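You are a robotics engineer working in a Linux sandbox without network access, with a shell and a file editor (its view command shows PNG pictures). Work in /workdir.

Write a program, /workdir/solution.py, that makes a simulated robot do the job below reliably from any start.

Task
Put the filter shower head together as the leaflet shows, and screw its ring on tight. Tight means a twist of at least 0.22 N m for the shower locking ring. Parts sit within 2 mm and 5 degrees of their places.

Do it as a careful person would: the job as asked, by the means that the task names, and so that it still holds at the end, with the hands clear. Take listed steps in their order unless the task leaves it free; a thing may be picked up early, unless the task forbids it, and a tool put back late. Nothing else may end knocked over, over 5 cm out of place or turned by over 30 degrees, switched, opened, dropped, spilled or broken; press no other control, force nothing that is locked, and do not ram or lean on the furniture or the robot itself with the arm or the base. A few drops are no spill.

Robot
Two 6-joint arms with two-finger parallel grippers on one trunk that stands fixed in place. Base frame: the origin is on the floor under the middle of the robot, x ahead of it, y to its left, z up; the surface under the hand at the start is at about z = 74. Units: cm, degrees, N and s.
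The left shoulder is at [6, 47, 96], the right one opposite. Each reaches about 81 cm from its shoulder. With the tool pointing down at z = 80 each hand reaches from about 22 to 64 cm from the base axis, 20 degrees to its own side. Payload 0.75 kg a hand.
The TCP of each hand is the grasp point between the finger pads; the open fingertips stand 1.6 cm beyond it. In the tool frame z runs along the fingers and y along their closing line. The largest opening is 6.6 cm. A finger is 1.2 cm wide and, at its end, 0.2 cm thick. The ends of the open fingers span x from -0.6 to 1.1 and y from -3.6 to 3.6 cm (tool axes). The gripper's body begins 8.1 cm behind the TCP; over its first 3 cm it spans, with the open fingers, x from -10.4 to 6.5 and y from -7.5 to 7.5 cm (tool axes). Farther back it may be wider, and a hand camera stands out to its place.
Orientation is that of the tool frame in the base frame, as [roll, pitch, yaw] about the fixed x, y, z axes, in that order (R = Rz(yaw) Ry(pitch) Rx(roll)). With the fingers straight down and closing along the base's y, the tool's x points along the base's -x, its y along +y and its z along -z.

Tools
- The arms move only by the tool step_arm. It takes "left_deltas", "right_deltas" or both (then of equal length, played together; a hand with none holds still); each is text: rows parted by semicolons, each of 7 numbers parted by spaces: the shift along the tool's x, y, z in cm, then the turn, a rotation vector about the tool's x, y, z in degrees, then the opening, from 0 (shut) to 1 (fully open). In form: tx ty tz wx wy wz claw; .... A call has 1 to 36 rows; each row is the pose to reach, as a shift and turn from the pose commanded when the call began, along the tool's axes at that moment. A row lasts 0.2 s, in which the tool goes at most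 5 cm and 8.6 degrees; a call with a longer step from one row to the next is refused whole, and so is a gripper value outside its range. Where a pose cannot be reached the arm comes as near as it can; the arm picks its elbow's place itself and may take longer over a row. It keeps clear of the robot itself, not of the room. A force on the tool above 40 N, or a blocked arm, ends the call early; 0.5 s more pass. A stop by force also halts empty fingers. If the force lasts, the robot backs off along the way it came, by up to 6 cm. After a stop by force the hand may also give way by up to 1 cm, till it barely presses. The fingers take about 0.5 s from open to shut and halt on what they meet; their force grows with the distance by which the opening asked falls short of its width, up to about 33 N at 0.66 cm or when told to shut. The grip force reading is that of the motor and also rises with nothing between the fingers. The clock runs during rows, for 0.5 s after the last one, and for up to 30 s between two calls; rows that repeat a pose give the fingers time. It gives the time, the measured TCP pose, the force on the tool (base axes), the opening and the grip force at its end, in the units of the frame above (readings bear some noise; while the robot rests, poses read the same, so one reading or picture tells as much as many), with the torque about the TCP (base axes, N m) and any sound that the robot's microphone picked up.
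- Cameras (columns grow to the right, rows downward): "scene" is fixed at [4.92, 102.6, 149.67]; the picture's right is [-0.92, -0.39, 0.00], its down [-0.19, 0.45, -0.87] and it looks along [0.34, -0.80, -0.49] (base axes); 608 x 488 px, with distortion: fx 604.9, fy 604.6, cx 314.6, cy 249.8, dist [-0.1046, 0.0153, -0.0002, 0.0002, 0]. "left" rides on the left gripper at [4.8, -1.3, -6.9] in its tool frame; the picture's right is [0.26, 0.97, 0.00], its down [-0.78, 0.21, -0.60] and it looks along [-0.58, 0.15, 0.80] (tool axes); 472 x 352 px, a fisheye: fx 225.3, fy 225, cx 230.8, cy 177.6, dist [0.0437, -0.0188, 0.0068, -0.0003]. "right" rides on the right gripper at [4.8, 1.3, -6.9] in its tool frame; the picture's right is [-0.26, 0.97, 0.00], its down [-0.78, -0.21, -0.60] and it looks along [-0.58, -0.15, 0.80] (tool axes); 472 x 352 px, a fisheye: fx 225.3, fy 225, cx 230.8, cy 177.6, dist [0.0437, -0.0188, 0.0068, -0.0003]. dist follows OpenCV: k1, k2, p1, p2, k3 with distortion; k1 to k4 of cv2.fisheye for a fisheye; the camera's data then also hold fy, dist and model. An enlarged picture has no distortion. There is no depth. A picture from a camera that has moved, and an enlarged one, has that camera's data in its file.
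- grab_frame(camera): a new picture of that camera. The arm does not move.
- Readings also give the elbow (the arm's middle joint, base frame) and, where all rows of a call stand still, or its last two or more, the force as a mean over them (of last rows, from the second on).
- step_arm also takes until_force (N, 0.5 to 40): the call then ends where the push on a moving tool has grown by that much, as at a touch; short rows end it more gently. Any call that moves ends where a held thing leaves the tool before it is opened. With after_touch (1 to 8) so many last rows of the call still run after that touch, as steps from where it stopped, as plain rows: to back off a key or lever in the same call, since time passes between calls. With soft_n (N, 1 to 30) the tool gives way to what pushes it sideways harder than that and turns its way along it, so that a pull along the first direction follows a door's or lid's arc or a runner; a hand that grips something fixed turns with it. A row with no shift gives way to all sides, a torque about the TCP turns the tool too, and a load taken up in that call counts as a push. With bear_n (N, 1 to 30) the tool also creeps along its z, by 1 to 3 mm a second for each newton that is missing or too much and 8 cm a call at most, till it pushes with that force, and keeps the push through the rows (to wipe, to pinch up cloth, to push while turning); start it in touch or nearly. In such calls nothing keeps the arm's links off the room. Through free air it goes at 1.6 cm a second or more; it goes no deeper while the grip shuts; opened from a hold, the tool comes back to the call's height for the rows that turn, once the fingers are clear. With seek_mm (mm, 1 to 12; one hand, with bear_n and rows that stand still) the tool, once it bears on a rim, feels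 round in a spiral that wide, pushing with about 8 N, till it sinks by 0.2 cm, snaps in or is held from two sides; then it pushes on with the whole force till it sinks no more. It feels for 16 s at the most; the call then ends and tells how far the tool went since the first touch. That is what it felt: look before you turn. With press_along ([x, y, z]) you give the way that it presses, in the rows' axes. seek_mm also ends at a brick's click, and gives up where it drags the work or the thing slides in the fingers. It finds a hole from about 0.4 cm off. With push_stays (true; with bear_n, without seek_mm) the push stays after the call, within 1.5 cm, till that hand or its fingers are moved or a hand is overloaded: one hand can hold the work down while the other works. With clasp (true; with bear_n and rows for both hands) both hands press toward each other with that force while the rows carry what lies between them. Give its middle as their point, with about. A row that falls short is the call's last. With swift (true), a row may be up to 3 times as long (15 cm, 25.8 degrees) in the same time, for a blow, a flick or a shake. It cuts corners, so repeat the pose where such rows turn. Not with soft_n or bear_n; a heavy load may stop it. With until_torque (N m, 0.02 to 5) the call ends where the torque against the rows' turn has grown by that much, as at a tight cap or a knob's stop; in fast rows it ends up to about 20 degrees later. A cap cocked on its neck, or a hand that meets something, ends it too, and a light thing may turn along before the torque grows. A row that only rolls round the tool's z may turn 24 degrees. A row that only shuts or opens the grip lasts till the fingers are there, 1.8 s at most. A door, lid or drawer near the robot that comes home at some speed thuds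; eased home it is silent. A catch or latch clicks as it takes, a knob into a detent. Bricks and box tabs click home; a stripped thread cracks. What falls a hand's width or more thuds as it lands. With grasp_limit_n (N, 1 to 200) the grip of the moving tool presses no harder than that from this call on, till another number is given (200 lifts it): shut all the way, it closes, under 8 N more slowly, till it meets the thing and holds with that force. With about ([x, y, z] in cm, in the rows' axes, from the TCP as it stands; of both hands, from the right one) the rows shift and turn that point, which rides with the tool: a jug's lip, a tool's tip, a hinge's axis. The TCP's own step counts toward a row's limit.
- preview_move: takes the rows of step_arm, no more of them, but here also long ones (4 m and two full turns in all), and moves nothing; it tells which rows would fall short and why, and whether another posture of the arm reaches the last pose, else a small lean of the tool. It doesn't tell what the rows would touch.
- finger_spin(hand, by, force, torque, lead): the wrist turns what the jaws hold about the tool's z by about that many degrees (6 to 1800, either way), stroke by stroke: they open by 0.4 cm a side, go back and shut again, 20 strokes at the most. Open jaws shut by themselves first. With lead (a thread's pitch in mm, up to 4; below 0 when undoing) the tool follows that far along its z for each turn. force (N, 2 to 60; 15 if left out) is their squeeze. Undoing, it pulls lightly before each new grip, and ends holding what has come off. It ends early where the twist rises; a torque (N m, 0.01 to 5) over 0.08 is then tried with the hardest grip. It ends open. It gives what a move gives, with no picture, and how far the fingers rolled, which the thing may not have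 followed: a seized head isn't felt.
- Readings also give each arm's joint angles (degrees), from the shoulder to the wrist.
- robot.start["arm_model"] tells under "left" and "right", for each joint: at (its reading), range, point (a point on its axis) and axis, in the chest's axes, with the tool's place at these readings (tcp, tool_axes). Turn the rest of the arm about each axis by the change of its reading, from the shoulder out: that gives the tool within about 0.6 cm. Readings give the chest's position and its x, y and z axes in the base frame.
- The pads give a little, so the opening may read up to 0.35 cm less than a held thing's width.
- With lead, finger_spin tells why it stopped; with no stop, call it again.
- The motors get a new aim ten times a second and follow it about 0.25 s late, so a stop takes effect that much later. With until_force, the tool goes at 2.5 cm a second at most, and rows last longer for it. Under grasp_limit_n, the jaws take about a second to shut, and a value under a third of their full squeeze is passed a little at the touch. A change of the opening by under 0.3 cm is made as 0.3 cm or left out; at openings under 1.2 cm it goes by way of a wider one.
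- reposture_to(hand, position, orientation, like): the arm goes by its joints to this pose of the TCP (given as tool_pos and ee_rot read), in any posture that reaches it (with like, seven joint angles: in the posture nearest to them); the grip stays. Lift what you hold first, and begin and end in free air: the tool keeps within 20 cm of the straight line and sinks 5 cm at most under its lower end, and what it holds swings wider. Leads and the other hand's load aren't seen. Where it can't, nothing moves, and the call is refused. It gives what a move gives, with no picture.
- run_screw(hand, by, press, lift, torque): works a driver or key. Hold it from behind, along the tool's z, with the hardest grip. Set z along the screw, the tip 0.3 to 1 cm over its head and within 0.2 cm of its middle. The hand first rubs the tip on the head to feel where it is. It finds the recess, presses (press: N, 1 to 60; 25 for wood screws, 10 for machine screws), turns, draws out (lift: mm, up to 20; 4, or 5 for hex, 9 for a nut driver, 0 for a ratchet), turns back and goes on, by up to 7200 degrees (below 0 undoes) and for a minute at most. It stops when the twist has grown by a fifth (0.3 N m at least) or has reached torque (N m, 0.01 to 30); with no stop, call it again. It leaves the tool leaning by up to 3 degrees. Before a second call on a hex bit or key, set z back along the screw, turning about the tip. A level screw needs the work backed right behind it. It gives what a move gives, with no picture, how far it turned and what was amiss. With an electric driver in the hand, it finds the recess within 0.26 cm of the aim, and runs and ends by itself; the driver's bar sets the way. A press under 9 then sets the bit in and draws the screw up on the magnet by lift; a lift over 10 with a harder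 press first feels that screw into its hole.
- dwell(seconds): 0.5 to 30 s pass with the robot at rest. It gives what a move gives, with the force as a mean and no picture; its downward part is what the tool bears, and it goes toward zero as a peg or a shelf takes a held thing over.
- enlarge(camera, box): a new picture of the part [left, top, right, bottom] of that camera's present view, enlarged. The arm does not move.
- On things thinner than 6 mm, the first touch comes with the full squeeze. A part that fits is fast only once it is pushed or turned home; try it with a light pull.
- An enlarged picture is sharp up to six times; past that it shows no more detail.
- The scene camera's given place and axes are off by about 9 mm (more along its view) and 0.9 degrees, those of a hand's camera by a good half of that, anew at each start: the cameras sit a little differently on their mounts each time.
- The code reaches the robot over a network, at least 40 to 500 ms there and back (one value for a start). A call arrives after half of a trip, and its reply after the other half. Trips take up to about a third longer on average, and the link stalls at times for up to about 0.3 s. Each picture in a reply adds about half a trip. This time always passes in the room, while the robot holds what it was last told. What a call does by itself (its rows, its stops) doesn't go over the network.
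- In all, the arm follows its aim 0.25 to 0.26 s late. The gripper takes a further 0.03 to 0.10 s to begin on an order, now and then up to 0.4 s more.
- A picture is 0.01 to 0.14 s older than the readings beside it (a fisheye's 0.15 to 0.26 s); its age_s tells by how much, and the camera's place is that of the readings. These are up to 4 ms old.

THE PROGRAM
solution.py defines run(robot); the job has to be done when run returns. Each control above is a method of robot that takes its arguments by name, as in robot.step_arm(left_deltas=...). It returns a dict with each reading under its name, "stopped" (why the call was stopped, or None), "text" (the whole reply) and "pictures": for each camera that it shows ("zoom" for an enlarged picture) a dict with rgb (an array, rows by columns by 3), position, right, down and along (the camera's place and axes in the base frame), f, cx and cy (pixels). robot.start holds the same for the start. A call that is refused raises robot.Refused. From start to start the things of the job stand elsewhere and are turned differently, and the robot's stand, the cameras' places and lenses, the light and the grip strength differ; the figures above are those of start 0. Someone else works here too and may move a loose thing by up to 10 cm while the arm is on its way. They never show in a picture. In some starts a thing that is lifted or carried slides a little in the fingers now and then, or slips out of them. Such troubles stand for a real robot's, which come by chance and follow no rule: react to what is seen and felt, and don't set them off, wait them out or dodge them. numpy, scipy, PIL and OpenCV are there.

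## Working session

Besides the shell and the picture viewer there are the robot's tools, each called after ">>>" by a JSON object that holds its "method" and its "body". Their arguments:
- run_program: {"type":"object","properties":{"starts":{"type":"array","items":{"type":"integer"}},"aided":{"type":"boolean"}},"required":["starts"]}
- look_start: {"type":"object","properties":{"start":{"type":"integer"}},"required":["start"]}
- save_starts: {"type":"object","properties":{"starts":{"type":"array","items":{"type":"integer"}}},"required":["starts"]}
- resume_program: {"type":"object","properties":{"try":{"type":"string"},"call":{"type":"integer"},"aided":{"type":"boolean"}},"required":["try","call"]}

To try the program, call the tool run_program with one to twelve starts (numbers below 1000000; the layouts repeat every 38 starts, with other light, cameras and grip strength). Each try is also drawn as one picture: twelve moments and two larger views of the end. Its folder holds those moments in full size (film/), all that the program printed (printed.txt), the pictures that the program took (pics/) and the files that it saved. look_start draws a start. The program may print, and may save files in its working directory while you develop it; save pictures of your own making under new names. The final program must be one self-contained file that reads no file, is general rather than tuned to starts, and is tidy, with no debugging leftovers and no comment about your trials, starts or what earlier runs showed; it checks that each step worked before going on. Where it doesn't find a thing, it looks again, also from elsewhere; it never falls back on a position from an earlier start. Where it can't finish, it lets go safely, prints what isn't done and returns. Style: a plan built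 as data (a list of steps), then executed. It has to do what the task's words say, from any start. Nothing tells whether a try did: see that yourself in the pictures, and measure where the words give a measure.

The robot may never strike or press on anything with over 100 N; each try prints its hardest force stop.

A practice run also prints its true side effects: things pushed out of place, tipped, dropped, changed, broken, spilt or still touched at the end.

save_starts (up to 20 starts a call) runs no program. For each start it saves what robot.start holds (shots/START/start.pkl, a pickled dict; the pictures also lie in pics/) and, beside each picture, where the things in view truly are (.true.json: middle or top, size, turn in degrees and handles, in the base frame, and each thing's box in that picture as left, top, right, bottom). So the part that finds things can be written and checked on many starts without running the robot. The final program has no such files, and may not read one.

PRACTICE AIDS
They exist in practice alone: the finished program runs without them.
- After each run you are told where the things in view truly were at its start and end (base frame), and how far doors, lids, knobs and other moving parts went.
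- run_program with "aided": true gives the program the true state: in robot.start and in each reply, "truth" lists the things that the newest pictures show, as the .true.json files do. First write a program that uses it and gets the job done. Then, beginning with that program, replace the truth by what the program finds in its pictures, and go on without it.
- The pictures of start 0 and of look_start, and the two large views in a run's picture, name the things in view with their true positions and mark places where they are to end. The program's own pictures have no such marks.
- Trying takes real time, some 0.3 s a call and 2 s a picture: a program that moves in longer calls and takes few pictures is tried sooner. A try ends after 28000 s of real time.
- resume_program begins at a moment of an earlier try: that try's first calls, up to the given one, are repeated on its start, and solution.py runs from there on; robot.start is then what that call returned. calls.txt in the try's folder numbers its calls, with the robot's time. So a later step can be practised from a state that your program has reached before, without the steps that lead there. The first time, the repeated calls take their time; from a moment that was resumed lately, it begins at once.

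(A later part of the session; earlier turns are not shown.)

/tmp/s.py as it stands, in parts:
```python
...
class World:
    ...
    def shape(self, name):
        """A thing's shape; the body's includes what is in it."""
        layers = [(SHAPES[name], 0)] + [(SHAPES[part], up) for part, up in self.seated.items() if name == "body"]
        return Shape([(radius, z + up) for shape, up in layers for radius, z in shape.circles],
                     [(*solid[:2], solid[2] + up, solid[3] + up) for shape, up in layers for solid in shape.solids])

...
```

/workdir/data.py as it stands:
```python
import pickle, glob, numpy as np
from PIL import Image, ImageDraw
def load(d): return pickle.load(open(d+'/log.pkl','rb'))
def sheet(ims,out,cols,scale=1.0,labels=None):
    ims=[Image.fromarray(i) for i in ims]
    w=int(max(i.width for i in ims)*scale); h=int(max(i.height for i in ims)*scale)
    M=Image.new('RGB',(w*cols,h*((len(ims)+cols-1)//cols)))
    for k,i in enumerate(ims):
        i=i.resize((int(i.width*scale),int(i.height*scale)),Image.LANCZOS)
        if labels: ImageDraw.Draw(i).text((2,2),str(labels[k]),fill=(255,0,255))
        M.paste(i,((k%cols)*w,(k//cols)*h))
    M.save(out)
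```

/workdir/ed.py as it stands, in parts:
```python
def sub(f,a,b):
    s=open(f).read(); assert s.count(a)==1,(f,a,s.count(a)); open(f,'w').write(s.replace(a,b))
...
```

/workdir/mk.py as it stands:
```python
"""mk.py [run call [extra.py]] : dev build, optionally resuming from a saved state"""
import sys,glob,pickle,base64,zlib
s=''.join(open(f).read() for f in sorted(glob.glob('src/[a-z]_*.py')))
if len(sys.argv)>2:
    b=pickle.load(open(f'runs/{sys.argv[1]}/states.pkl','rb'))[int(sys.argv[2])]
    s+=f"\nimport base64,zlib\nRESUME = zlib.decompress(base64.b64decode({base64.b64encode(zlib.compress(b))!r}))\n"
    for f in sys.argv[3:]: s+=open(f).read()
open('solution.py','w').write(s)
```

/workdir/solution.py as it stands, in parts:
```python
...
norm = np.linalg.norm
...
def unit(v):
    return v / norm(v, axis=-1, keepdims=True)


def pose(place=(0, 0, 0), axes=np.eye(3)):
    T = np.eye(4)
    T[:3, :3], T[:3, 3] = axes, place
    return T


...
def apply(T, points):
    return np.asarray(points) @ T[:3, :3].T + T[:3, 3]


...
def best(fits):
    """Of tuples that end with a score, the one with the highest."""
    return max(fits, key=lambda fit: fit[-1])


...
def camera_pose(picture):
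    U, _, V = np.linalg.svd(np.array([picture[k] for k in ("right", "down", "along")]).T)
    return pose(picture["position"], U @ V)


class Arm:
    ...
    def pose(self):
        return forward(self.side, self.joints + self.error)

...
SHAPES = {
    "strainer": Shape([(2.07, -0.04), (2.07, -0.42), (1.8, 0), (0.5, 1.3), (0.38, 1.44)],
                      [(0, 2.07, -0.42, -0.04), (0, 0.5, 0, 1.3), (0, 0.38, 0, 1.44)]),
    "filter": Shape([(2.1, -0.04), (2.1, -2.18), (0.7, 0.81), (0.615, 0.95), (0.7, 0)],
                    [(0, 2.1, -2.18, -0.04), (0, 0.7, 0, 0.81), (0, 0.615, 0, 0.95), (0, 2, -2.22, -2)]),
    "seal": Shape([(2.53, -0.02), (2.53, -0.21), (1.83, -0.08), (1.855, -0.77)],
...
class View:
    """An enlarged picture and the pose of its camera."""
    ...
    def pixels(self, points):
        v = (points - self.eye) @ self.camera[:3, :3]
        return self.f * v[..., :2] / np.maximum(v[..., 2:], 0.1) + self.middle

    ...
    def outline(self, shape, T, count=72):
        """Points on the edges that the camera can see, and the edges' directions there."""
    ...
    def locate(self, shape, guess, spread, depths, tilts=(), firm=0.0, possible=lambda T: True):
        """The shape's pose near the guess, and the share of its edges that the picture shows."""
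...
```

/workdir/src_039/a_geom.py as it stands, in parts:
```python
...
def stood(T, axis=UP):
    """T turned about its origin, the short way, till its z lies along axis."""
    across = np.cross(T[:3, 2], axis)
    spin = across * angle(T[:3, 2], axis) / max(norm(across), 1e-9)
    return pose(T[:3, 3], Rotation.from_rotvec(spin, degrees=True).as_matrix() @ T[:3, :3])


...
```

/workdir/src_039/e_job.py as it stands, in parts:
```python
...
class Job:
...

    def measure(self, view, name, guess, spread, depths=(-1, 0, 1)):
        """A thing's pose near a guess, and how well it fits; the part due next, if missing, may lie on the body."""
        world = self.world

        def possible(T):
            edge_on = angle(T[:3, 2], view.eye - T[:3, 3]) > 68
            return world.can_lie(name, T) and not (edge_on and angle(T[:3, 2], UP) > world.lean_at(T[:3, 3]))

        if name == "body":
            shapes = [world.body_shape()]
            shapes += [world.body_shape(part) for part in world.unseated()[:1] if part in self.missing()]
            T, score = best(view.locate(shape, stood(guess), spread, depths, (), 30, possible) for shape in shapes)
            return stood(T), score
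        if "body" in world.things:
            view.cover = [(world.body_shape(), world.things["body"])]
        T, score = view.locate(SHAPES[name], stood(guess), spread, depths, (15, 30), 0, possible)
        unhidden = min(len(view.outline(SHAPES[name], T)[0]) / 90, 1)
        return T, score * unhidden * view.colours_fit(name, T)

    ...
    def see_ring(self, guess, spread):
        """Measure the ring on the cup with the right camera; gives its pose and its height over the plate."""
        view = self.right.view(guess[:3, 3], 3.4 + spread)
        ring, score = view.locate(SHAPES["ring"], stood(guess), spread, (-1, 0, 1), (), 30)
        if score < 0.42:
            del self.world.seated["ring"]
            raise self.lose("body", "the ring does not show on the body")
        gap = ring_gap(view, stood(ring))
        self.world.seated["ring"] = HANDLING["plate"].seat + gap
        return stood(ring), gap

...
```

View /workdir/runs/039_start33/film.png

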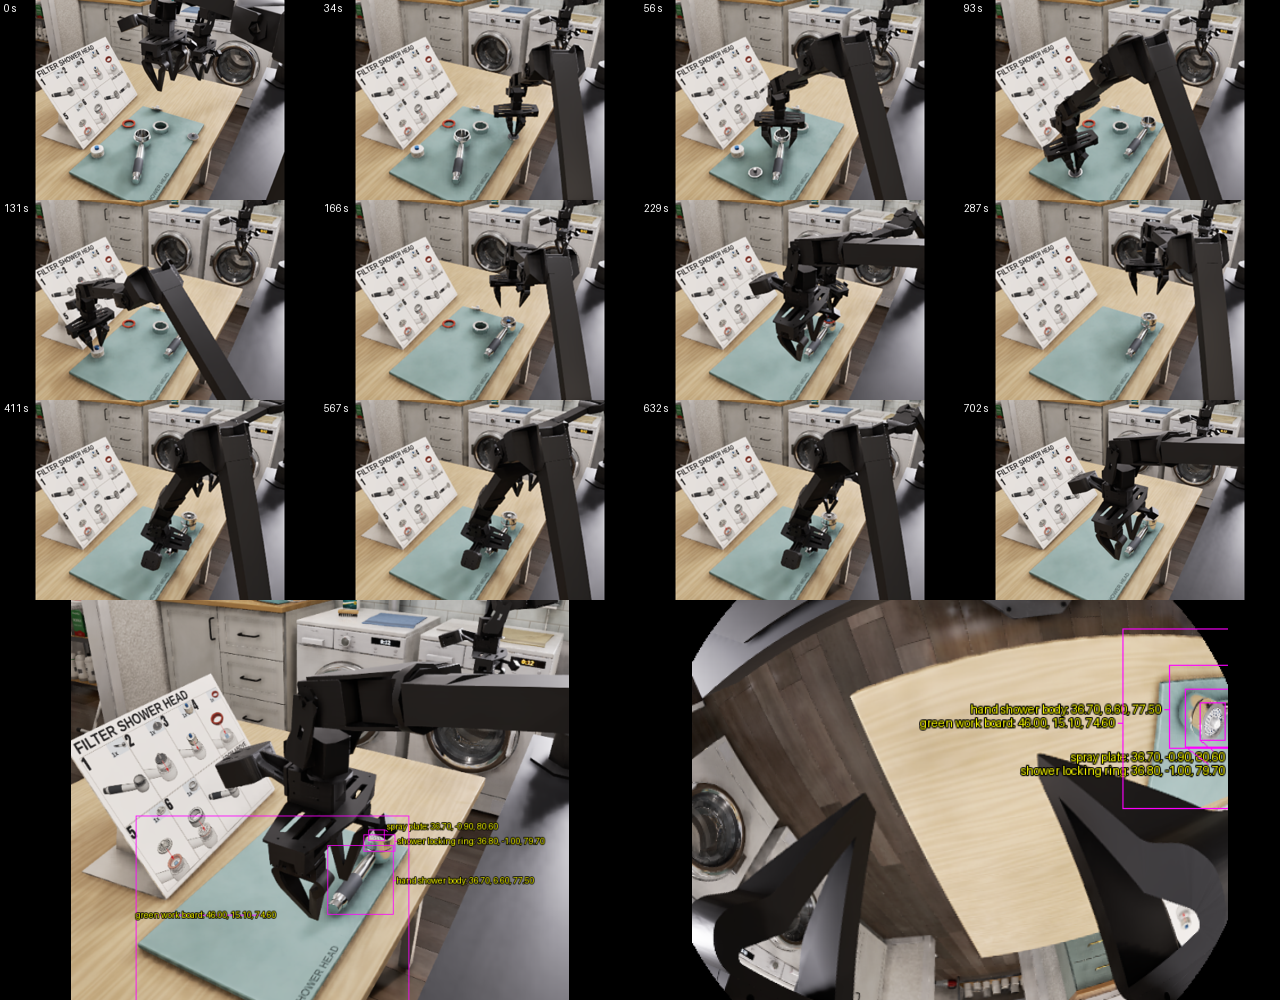

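```bash
cd /workdir; cat cs.py; ls runs/039_start33; ls runs/039_start33/pics | grep png | tr '\n' ' '; tail -5 runs/039_start33/calls.txt | cut -c1-300
```

```text
import sys,glob,cv2,numpy as np
fs=sorted(glob.glob(f'runs/{sys.argv[1]}/pics/*_zoom.png'))[int(sys.argv[2]) if len(sys.argv)>2 else 0:]
n=8; S=190; ims=[]
for f in fs:
    im=cv2.resize(cv2.imread(f),(S,S),interpolation=cv2.INTER_AREA); cv2.putText(im,f.split('/')[-1][:3],(3,14),0,.5,(255,0,255),1); ims.append(im)
ims+=[ims[0]*0]*(-len(ims)%n)
cv2.imwrite('pics/cs.png',np.vstack([np.hstack(ims[i:i+n]) for i in range(0,len(ims),n)]))
calls.txt
film
film.png
pics
printed.txt
solution.py
000_left.png 000_right.png 000_scene.png 002_zoom.png 004_zoom.png 007_zoom.png 010_zoom.png 012_zoom.png 013_zoom.png 014_zoom.png 015_zoom.png 017_zoom.png 018_zoom.png 019_zoom.png 023_zoom.png 026_zoom.png 034_zoom.png 042_zoom.png 043_zoom.png 045_zoom.png 061_zoom.png 062_zoom.png 065_zoom.png 068_zoom.png 076_zoom.png 078_zoom.png 092_zoom.png 094_zoom.png 097_zoom.png 105_zoom.png 107_zoom.png 124_zoom.png 126_zoom.png 128_zoom.png 136_zoom.png 138_zoom.png 146_zoom.png 150_zoom.png 152_zoom.png 163_zoom.png 166_zoom.png 172_zoom.png 176_zoom.png 178_zoom.png 185_zoom.png 187_zoom.png 197_zoom.png 202_zoom.png 205_zoom.png 206_zoom.png 208_zoom.png 215_zoom.png 223_zoom.png 224_zoom.png 225_zoom.png 226_zoom.png 227_zoom.png 228_zoom.png 229_zoom.png 230_zoom.png 231_zoom.png 232_zoom.png 233_zoom.png 235_zoom.png 236_zoom.png 237_zoom.png 238_zoom.png 239_zoom.png 240_zoom.png 241_zoom.png 242_zoom.png 245_zoom.png 247_zoom.png 248_zoom.png 249_zoom.png 250_zoom.png 251_zoom.png 252_zoom.png 253_zoom.png 254_zoom.png 256_zoom.png 257_zoom.png 259_zoom.png 260_zoom.png 261_zoom.png 264_zoom.png 265_zoom.png 266_zoom.png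 268_zoom.png 269_zoom.png 270_zoom.png 271_zoom.png 273_zoom.png 274_zoom.png 275_zoom.png 277_zoom.png 278_zoom.png 279_zoom.png 280_zoom.png 281_zoom.png 285_zoom.png 288_zoom.png 289_zoom.png 291_zoom.png 298_zoom.png 305_zoom.png 306_zoom.png 307_zoom.png 308_zoom.png 309_zoom.png 310_zoom.png 312_zoom.png 313_zoom.png 314_zoom.png 315_zoom.png 316_zoom.png 317_zoom.png 319_zoom.png 320_zoom.png 321_zoom.png 322_zoom.png 323_zoom.png 324_zoom.png 325_zoom.png 326_zoom.png 327_zoom.png 328_zoom.png 330_zoom.png 332_zoom.png 333_zoom.png 334_zoom.png 335_zoom.png 337_zoom.png 338_zoom.png 339_zoom.png 340_zoom.png 342_zoom.png 343_zoom.png 345_zoom.png 346_zoom.png 348_zoom.png 349_zoom.png 352_zoom.png 354_zoom.png 359_zoom.png 360_zoom.png 361_zoom.png 362_zoom.png 363_zoom.png 365_zoom.png 366_zoom.png 367_zoom.png 368_zoom.png 369_zoom.png 370_zoom.png 371_zoom.png 372_zoom.png 373_zoom.png 375_zoom.png 377_zoom.png 378_zoom.png 379_zoom.png 380_zoom.png 381_zoom.png 382_zoom.png 383_zoom.png 385_zoom.png 387_zoom.png 388_zoom.png 389_zoom.png 391_zoom.png 392_zoom.png 393_zoom.png 395_zoom.png 396_zoom.png 397_zoom.png 399_zoom.png 400_zoom.png 401_zoom.png 402_zoom.png 404_zoom.png 405_zoom.png 406_zoom.png 408_zoom.png 409_zoom.png 410_zoom.png 411_zoom.png 412_zoom.png 416_zoom.png 419_zoom.png 420_zoom.png 422_zoom.png 429_zoom.png 442_zoom.png 454_zoom.png 465_zoom.png 472_zoom.png 431 691.6 s step_arm
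432 693.0 s step_arm
433 694.6 s step_arm
434 697.9 s step_arm
435 701.7 s step_arm
```

```bash
cd /workdir; cat > cs2.py <<'E'
import sys,glob,cv2,numpy as np
run=sys.argv[1]; n=int(sys.argv[3]) if len(sys.argv)>3 else 4; S=1500//n; ims=[]
for k in sys.argv[2].split(','):
    f=f'runs/{run}/pics/{int(k):03d}_zoom.png'
    im=cv2.resize(cv2.imread(f),(S,S),interpolation=cv2.INTER_AREA); cv2.putText(im,k,(3,14),0,.5,(255,0,255),1); ims.append(im)
ims+=[ims[0]*0]*(-len(ims)%n)
cv2.imwrite('pics/cs.png',np.vstack([np.hstack(ims[i:i+n]) for i in range(0,len(ims),n)]))
E
python3 cs2.py 039_start33 197,202,205,206,208,215,285,288,289,291,298,354,416,419,420,422,429,442,454,465,472 6
```

```text
(no output)
```

View /workdir/pics/cs.png

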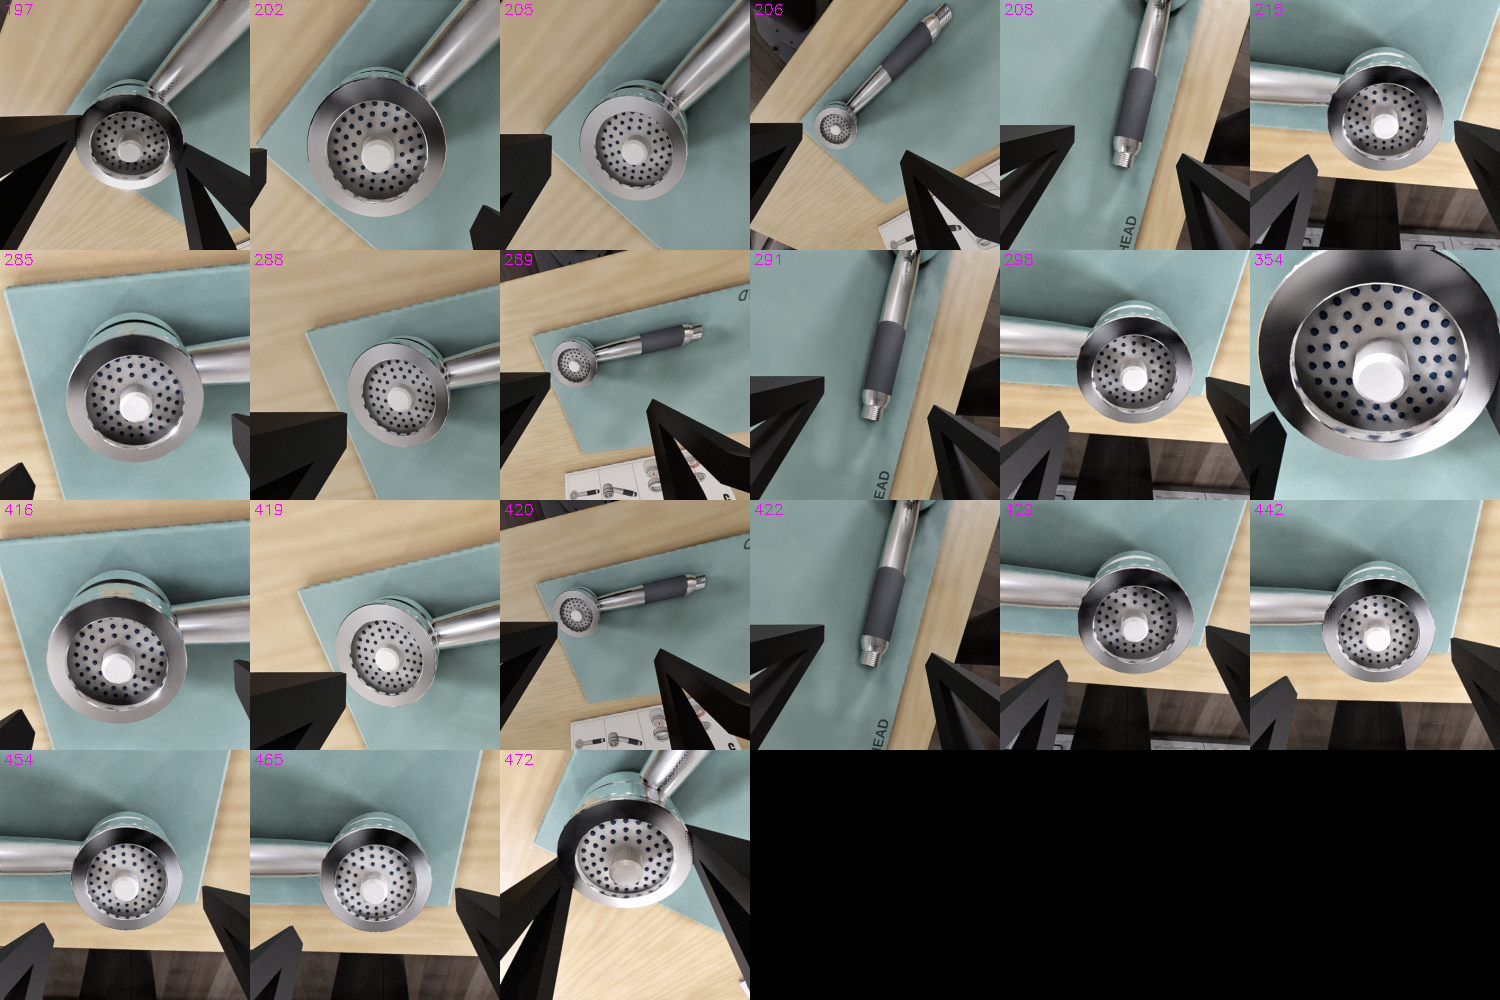

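```bash
cd /workdir; cat runs/039_start33/pics/215_zoom.json; cat > t48.py <<'E'
import sys,json,cv2,numpy as np
from solution import *
np.set_printoptions(suppress=True,precision=2,linewidth=200)
def pic(run,k):
    d=json.load(open(f'runs/{run}/pics/{k:03d}_zoom.json')); d['rgb']=cv2.imread(f'runs/{run}/pics/{k:03d}_zoom.png')[...,::-1].copy(); return d
ims=[]
for k in (215,298,429,442,454,465):
    p=pic('039_start33',k); v=View(p,camera_pose(p))
    print(k,p['f'],p['rgb'].shape)
    res=[]
    for dist in np.arange(9,16,1.0):
        g=pose(apply(v.camera,unit(np.array([(p['rgb'].shape[1]/2-p['cx'])/p['f'],(p['rgb'].shape[0]/2-p['cy'])/p['f'],1]))*dist))
        T,s=v.locate(SHAPES['ring'],g,2,(-1,0,1),(),30)
        print('  ',dist,round(s,2),T[:3,3],np.degrees(T[:2,2]),norm(T[:3,3]-v.eye).round(2)); res.append((T,s))
    T,s=best(res); im=p['rgb'].copy()
    for u in v.pixels(v.outline(SHAPES['ring'],T,48)[0]): cv2.circle(im,(int(u[0]*16),int(u[1]*16)),14,(255,0,255),-1,cv2.LINE_AA,4)
    ims.append(cv2.resize(im,(500,500))[...,::-1])
cv2.imwrite('pics/m.png',np.vstack([np.hstack(ims[:3]),np.hstack(ims[3:])]))
E
python3 t48.py
```

```text
{"position": [40.91, 0.67, 91.67], "right": [0.1363, -0.9905, 0.0147], "down": [-0.7957, -0.1007, 0.5972], "along": [-0.5902, -0.093, -0.8019], "f": 394.2, "cx": 251.8, "cy": 304.9, "age_s": 0.182}215 394.2 (472, 472, 3)
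   9.0 0.34 [36.49 -0.15 82.6 ] [0.09 0.08] 10.13
   10.0 0.68 [36.09 -0.25 82.18] [-0.36  0.03] 10.68
   11.0 0.68 [36.09 -0.25 82.18] [-0.36  0.03] 10.68
   12.0 0.68 [36.09 -0.25 82.18] [-0.36  0.03] 10.68
   13.0 0.28 [34.04 -0.51 79.65] [-0.01 -0.02] 13.9
   14.0 0.27 [34.05 -0.52 79.65] [-0.01 -0.03] 13.9
   15.0 0.3 [34.3  -0.61 78.25] [-0.1  -0.02] 15.02
298 394.9 (472, 472, 3)
   9.0 0.33 [37.27 -0.21 84.59] [-0.11  0.01] 8.08
   10.0 0.72 [36.11 -0.38 82.16] [-0.27 -0.01] 10.78
   11.0 0.72 [36.11 -0.38 82.16] [-0.27 -0.01] 10.78
   12.0 0.72 [36.11 -0.38 82.16] [-0.27 -0.01] 10.78
   13.0 0.25 [35.19  0.06 80.22] [ 0.   -0.02] 12.91
   14.0 0.26 [34.12 -0.57 79.36] [-0.06 -0.01] 14.19
   15.0 0.26 [34.11 -0.56 79.33] [-0.05 -0.02] 14.22
429 397.9 (472, 472, 3)
   9.0 0.32 [37.37 -0.44 84.59] [-0.15 -0.  ] 8.14
   10.0 0.7 [36.18 -0.64 82.16] [-0.34  0.01] 10.84
   11.0 0.7 [36.18 -0.64 82.16] [-0.34  0.01] 10.84
   12.0 0.7 [36.18 -0.64 82.16] [-0.34  0.01] 10.84
   13.0 0.26 [35.67 -0.43 81.27] [0.   0.03] 11.86
   14.0 0.28 [34.22 -0.87 79.72] [-0.06 -0.01] 13.92
   15.0 0.28 [34.26 -0.97 79.7 ] [ 0.02 -0.  ] 13.93
442 442.5 (472, 472, 3)
   9.0 0.31 [37.63 -0.71 85.31] [0.02 0.05] 8.92
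   10.0 0.31 [37.63 -0.71 85.31] [0.02 0.06] 8.92
   11.0 0.54 [36.34 -0.81 82.14] [-0.    0.02] 12.34
   12.0 0.74 [36.23 -0.82 82.02] [-0.22  0.07] 12.49
   13.0 0.74 [36.23 -0.82 82.02] [-0.22  0.07] 12.49
   14.0 0.74 [36.23 -0.82 82.02] [-0.21  0.07] 12.49
   15.0 0.29 [34.06 -0.98 78.71] [0.01 0.04] 16.42
454 426.6 (472, 472, 3)
   9.0 0.32 [37.56 -0.78 84.61] [-0.01 -0.01] 9.13
   10.0 0.32 [37.56 -0.78 84.61] [-0.02 -0.  ] 9.13
   11.0 0.74 [36.28 -0.83 81.85] [-0.06  0.  ] 12.17
   12.0 0.74 [36.28 -0.83 81.85] [-0.06  0.  ] 12.17
   13.0 0.74 [36.28 -0.83 81.85] [-0.06  0.  ] 12.17
   14.0 0.35 [35.96 -0.96 81.31] [ 0.1  -0.03] 12.8
   15.0 0.29 [34.33 -0.9  79.25] [-0.06 -0.01] 15.37
465 439.3 (472, 472, 3)
   9.0 0.31 [37.71 -0.85 84.94] [ 0.05 -0.04] 8.87
   10.0 0.31 [37.71 -0.85 84.95] [ 0.05 -0.04] 8.87
   11.0 0.71 [36.33 -0.84 81.68] [-0.09  0.  ] 12.4
   12.0 0.71 [36.33 -0.84 81.69] [-0.11  0.  ] 12.4
   13.0 0.71 [36.33 -0.84 81.68] [-0.1  0. ] 12.4
   14.0 0.61 [36.32 -0.82 81.67] [-0.07  0.04] 12.42
   15.0 0.23 [34.19 -0.74 78.46] [0.   0.04] 16.24
```

View /workdir/runs/039_start32/film.png

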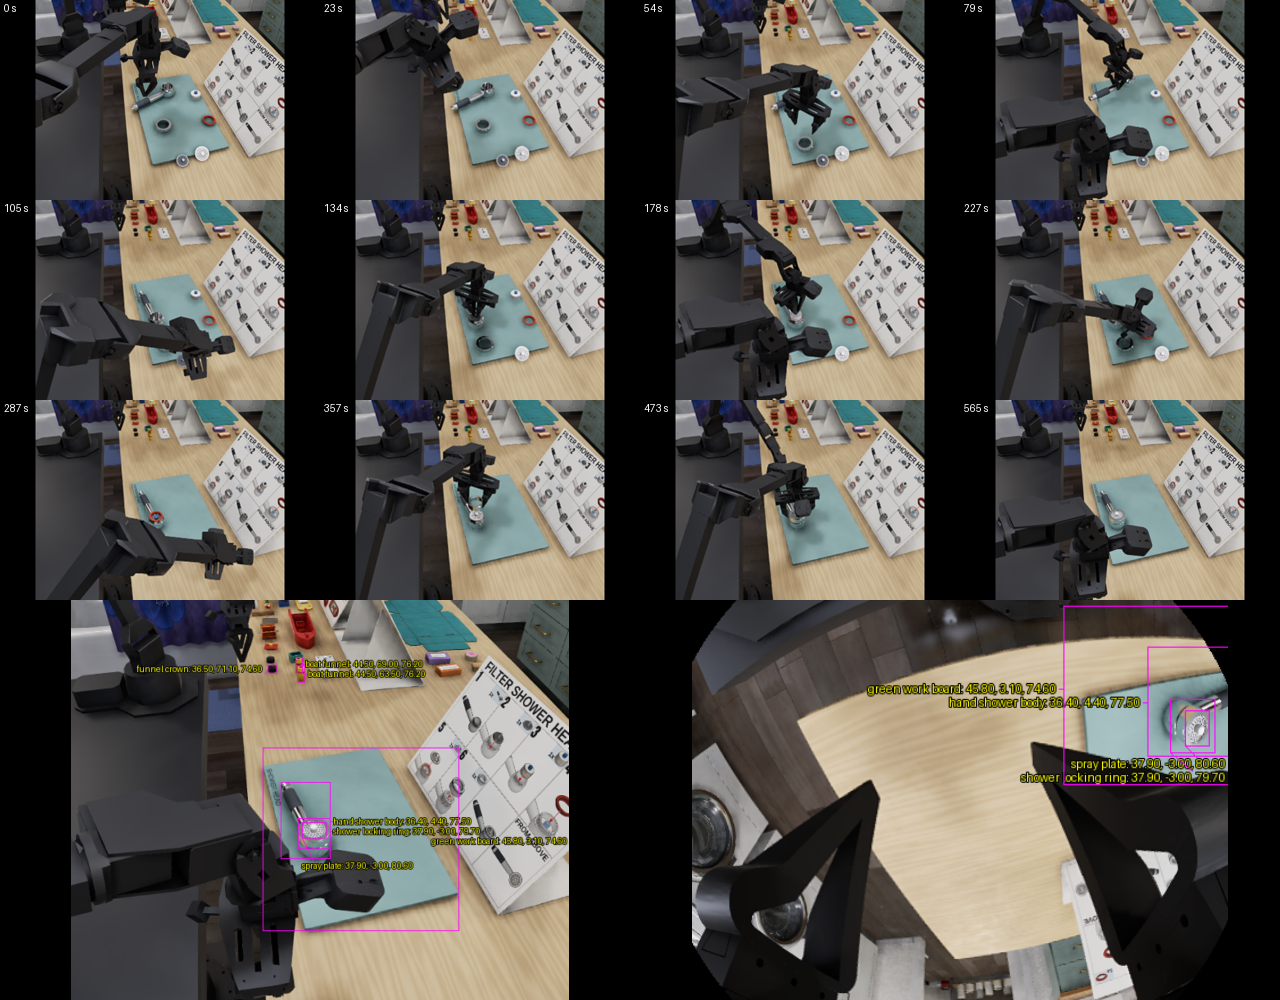

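```bash
cd /workdir; python3 cs.py 039_start32 30; ls runs/039_start32/pics | grep zoom.png | wc -l
```

```text
59
```

View /workdir/pics/cs.png

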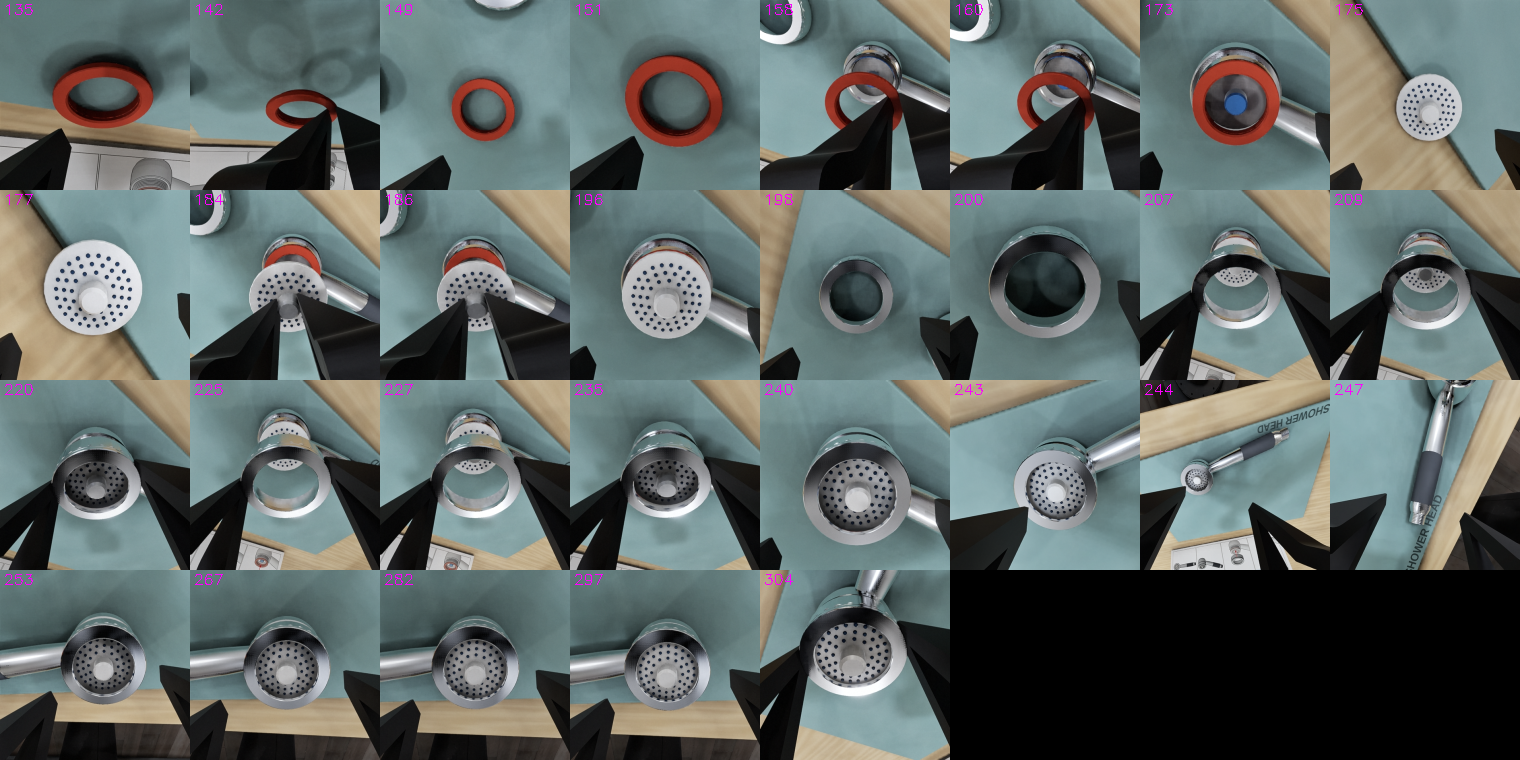

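```bash
cd /workdir; python3 cs.py 039_start34 12; sed -n '/ring_gap/!d;p' src/e_job.py
```

```text
            if angle(ring[:3, 2], UP) > 2.5 or ring_gap(view, stood(ring)) > THREAD_GAP:
        gap = ring_gap(view, stood(ring))
```

View /workdir/pics/cs.png

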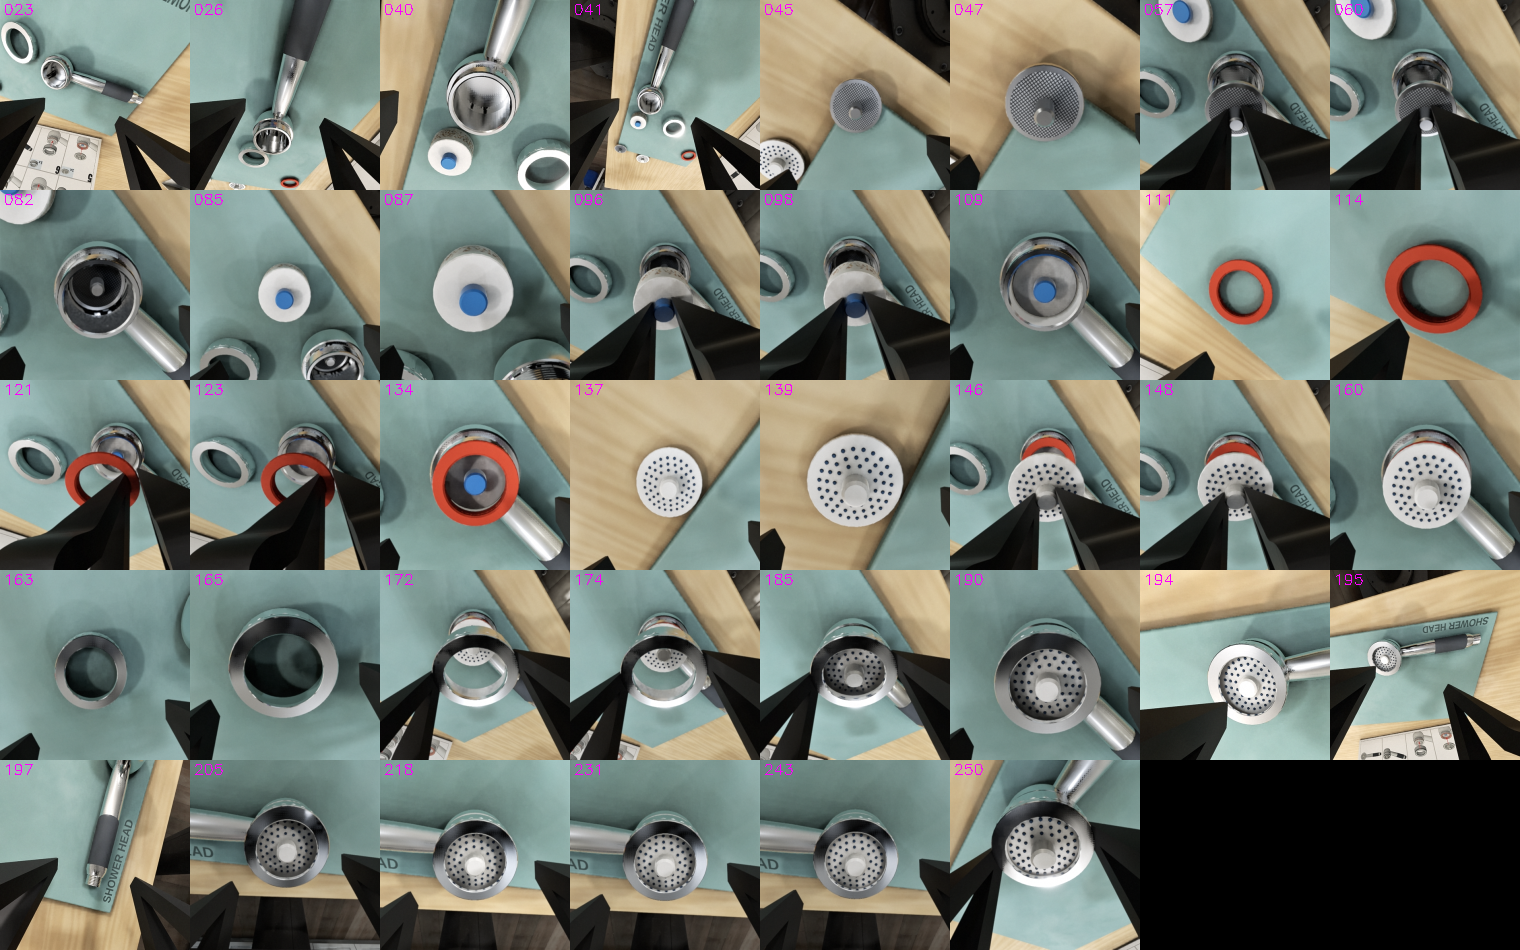

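```bash
cd /workdir; ls -la runs/*/log.pkl | awk '{print $5,$9}'; cat dev.py | head -60; cat ed.py; nproc
```

```text
4846146 runs/003_start2/log.pkl
12576256 runs/004_start10/log.pkl
12570758 runs/004_start7/log.pkl
12574652 runs/004_start8/log.pkl
11309416 runs/005_start0/log.pkl
11312382 runs/005_start12/log.pkl
11312706 runs/005_start16/log.pkl
11311157 runs/005_start19/log.pkl
11317230 runs/005_start2/log.pkl
11307076 runs/005_start3/log.pkl
11308878 runs/005_start5/log.pkl
11307813 runs/005_start9/log.pkl
33587203 runs/006_start15/log.pkl
33558981 runs/006_start3/log.pkl
33628749 runs/006_start4/log.pkl
33560342 runs/006_start5/log.pkl
15469388 runs/007_start1/log.pkl
15476264 runs/007_start10/log.pkl
14140380 runs/007_start17/log.pkl
10071769 runs/007_start6/log.pkl
9339679 runs/009_start11/log.pkl
9363809 runs/009_start2/log.pkl
5301571 runs/009_start40/log.pkl
14095292 runs/009_start5/log.pkl
2087807 runs/010_start2/log.pkl
2085342 runs/010_start5/log.pkl
5926756 runs/011_start0/log.pkl
5927441 runs/011_start13/log.pkl
5926724 runs/011_start14/log.pkl
5927473 runs/011_start17/log.pkl
5927183 runs/011_start18/log.pkl
5926759 runs/011_start3/log.pkl
5927092 runs/011_start4/log.pkl
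5927403 runs/011_start8/log.pkl
26613644 runs/012_start116/log.pkl
26603533 runs/012_start2/log.pkl
26649176 runs/012_start40/log.pkl
19571124 runs/012_start78/log.pkl
22681321 runs/013_start0/log.pkl
11959789 runs/013_start18/log.pkl
17322549 runs/013_start2/log.pkl
11999341 runs/013_start5/log.pkl
29069862 runs/014_start5/log.pkl
22429738 runs/016_start5/log.pkl
10094347 runs/017_start5/log.pkl
2189396 runs/018_start5/log.pkl
24228555 runs/020_start5/log.pkl
40074649 runs/024_start2/log.pkl
22778500 runs/027_start52/log.pkl
2041021 runs/036_start68/log.pkl
2040922 runs/037_start106/log.pkl
4763080 runs/038_start68/log.pkl
import glob,pickle
for _f in sorted(glob.glob('/workdir/src/[a-y]_*.py')): exec(open(_f).read())
from data import load,sheet
np.set_printoptions(suppress=True,linewidth=170,precision=2)
def notes(d): return pickle.load(open(d+'/notes.pkl','rb'))
def draw(v,shape,T,size=360,crop=3.8,im=None):
    P,_=v.outline(shape,T,60); c=v.pixels(T[:3,3]); h=crop*v.f/((T[:3,3]-v.eye)@v.camera[:3,2]); k=size/2/h
    M=np.array([[k,0,size/2-k*c[0]],[0,k,size/2-k*c[1]]])
    im=cv2.warpAffine(v.rgb,M,(size,size),flags=cv2.INTER_CUBIC)
    fr=cv2.warpAffine(v.free,M,(size,size)); im[fr==0]=im[fr==0]//2+np.uint8([0,0,70])
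    for u in v.pixels(P)*k+M[:,2]: cv2.circle(im,(int(u[0]*16),int(u[1]*16)),13,(255,0,255),-1,cv2.LINE_AA,4)
    return im
def true_world(s):
    import json
    st=pickle.load(open(f'/workdir/shots/{s}/start.pkl','rb')); th={}
    for f in glob.glob(f'/workdir/shots/{s}/pics/*.true.json'):
        for t in json.load(open(f))['things']: th[t['name'].split()[-1]]=t
    R=type('R',(),{'start':st}); arms=[Arm(R,'left'),Arm(R,'right')]; w=World(*arms)
    for k,sh in SHAPES.items():
        t=th[k]; T=pose(t['centre'])@shift(z=-(sh.top+sh.foot)/2)
        if k=='body': T=T@turn('z',t['yaw'])@shift(7.6)
        w.things[k]=T
    b=th['board']; w.board=shift(*b['centre'][:2],BOARD_TOP)@turn('z',(b['yaw']+45)%90-45)
    for k in SHAPES:
        if th[k]['tilt']>3:
            l=apply(inv(w.board),w.things[k][:3,3])[:2]; i=np.argmin(BOARD_HALF-abs(l)); d=w.board[:3,i]*np.sign(l[i]); t=np.radians(th[k]['tilt'])
            w.things[k]=stood(w.things[k],UP*np.cos(t)+d*np.sin(t))
    return w,arms,th
def view_of(log,k):
    v=View(log[k['pic']][2]['pictures']['zoom'],k['camera']); v.free=np.unpackbits(k['free']).reshape(v.free.shape); v.cover=[(Shape(*c),T) for c,T in k['cover']]; return v
def sub(f,a,b):
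    s=open(f).read(); assert s.count(a)==1,(f,a,s.count(a)); open(f,'w').write(s.replace(a,b))
def between(f,a,b,new):
    s=open(f).read(); i=s.index(a); j=s.index(b,i); open(f,'w').write(s[:i]+new+s[j:])
A,B,C,D,E,Z=['/workdir/src/'+x for x in ('a_geom.py','b_arm.py','c_vision.py','d_plan.py','e_job.py','z_dev.py')]
2
```

```bash
cd /workdir; python3 - <<'E'
from ed import *
sub(E,'''    def measure(self, view, name, guess, spread, depths=(-1, 0, 1)):
        """A thing's pose near a guess, and how well it fits; the part due next, if missing, may lie on the body."""
        world = self.world
''','''    def measure(self, view, name, guess, spread, depths=None):
        """A thing's pose near a guess, and how well it fits; the part due next, if missing, may lie on the body."""
        world = self.world
        depths = depths or (range(-2, 3) if spread > 1.5 else range(-1, 2))
''')
sub(E,'''view.locate(SHAPES["ring"], stood(guess), spread, (-1, 0, 1), (), 30)''','''view.locate(SHAPES["ring"], stood(guess), spread, range(-3, 4), (), 30)''')
E
python3 mk.py
```

```text
(no output)
```

>>> {"method": "run_program", "body": {"starts": [33,108,97], "aided": true}}

```text
start 33: the program ran to its end; ended at 466 s after 252 calls; force stops 0; side effects: none; picture: runs/040_start33/film.png
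truly, at the start (base frame, cm): hand shower body middle [43.7, 22.0, 77.5], turned -64.0 degrees; mesh strainer middle [33.1, 3.1, 76.1], turned 89.0 degrees; bead filter middle [57.0, 26.7, 76.8], turned 84.0 degrees; shower seal middle [57.5, 8.2, 75.6], turned 13.0 degrees; spray plate middle [53.6, -7.2, 75.9], turned -55.0 degrees; shower locking ring middle [45.5, 4.8, 76.2], turned 94.0 degrees; green work board middle [46.0, 15.1, 74.6], turned -89.0 degrees; shower head leaflet middle [75.6, 7.2, 87.3], turned -83.0 degrees
truly, at the end (base frame, cm): hand shower body middle [35.9, 4.7, 77.5], turned -78.0 degrees; mesh strainer middle [37.6, -2.7, 76.7], turned 84.0 degrees; bead filter middle [37.6, -2.7, 77.9], turned 40.0 degrees; spray plate middle [37.5, -2.7, 80.6], turned -6.0 degrees; shower locking ring middle [37.5, -2.7, 79.7], turned 80.0 degrees; green work board middle [46.0, 15.1, 74.6], turned -89.0 degrees
Could not lay the body within reach: the left arm was stopped: stopped in row 8 (left hand): the held thing left the tool; the commanded pose is now the measured one

start 108: the program ran to its end; ended at 507 s after 281 calls; force stops 0; side effects: none; picture: runs/040_start108/film.png
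truly, at the start (base frame, cm): hand shower body middle [38.0, 10.2, 77.5], turned 25.0 degrees; mesh strainer middle [43.7, -20.5, 75.7], turned -79.0 degrees; bead filter middle [56.4, 9.2, 76.8], turned 32.0 degrees; shower seal middle [57.8, -5.0, 75.6], turned -72.0 degrees; spray plate middle [50.9, -19.3, 75.8], turned 175.0 degrees; shower locking ring middle [39.9, -4.9, 76.2], turned -85.0 degrees; green work board middle [45.8, 3.1, 74.6], turned -85.0 degrees
truly, at the end (base frame, cm): hand shower body middle [36.1, 4.5, 77.5], turned -79.0 degrees; shower seal middle [37.6, -3.0, 79.7], turned -9.0 degrees; spray plate middle [37.5, -3.0, 80.6], turned -112.0 degrees; shower locking ring middle [37.5, -3.0, 79.7], turned -87.0 degrees; boat funnel middle [44.5, 63.5, 76.2], turned -90.0 degrees; green work board middle [45.8, 3.1, 74.6], turned -85.0 degrees; boat funnel middle [44.5, 69.0, 76.2], turned -90.0 degrees; funnel crown middle [36.5, 71.1, 74.6], turned -90.0 degrees
Could not put the strainer in: the strainer is not where it was
Could not put the locking ring on: the ring has caught on the way down

start 97: the program ran to its end; ended at 500 s after 418 calls; force stops 0; side effects: none; picture: runs/040_start97/film.png
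truly, at the start (base frame, cm): hand shower body middle [47.2, 11.4, 77.5], turned -60.0 degrees; mesh strainer middle [34.6, -3.1, 75.5], turned 6.0 degrees; bead filter middle [57.0, 23.5, 76.8], turned 167.0 degrees; shower seal middle [59.5, 0.5, 75.6], turned 76.0 degrees; spray plate middle [48.9, -11.1, 76.1], turned -110.0 degrees; shower locking ring middle [44.2, -3.3, 76.2], turned -85.0 degrees; green work board middle [50.0, 4.7, 74.6], turned -85.0 degrees
truly, at the end (base frame, cm): hand shower body middle [42.2, 0.9, 79.2], turned -83.0 degrees; mesh strainer middle [34.6, -3.1, 75.5], turned 6.0 degrees; bead filter middle [57.0, 23.5, 76.8], turned 167.0 degrees; shower seal middle [59.5, 0.4, 75.6], turned 76.0 degrees; spray plate middle [48.9, -11.1, 76.1], turned -110.0 degrees; shower locking ring middle [41.3, 2.3, 76.2], turned -11.0 degrees; green work board middle [50.0, 4.7, 74.6], turned -85.0 degrees; funnel crown middle [41.5, 71.1, 74.6], turned -90.0 degrees
Could not lay the body within reach: the left arm was stopped: stopped in row 9 (left hand): the held thing left the tool; the commanded pose is now the measured one
Could not lay the body within reach: the ring is not where it was
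Could not find the body and the parts: not found: ring
Could not lay the body within reach: the ring is not where it was
Could not find the body and the parts: not found: ring
Could not find the body and the parts: not found: ring
Could not lay the body within reach: the ring is not where it was
Could not lay the body within reach: the fingers do not get down around the ring
Could not lay the body within reach: the ring is not where it was
Could not lay the body within reach: the ring is not where it was
Could not lay the body within reach: the body is not where it was
Not done: the strainer is not in place; the filter is not in place; the seal is not in place; the plate is not in place; the ring is not in place; the ring is not tight
```

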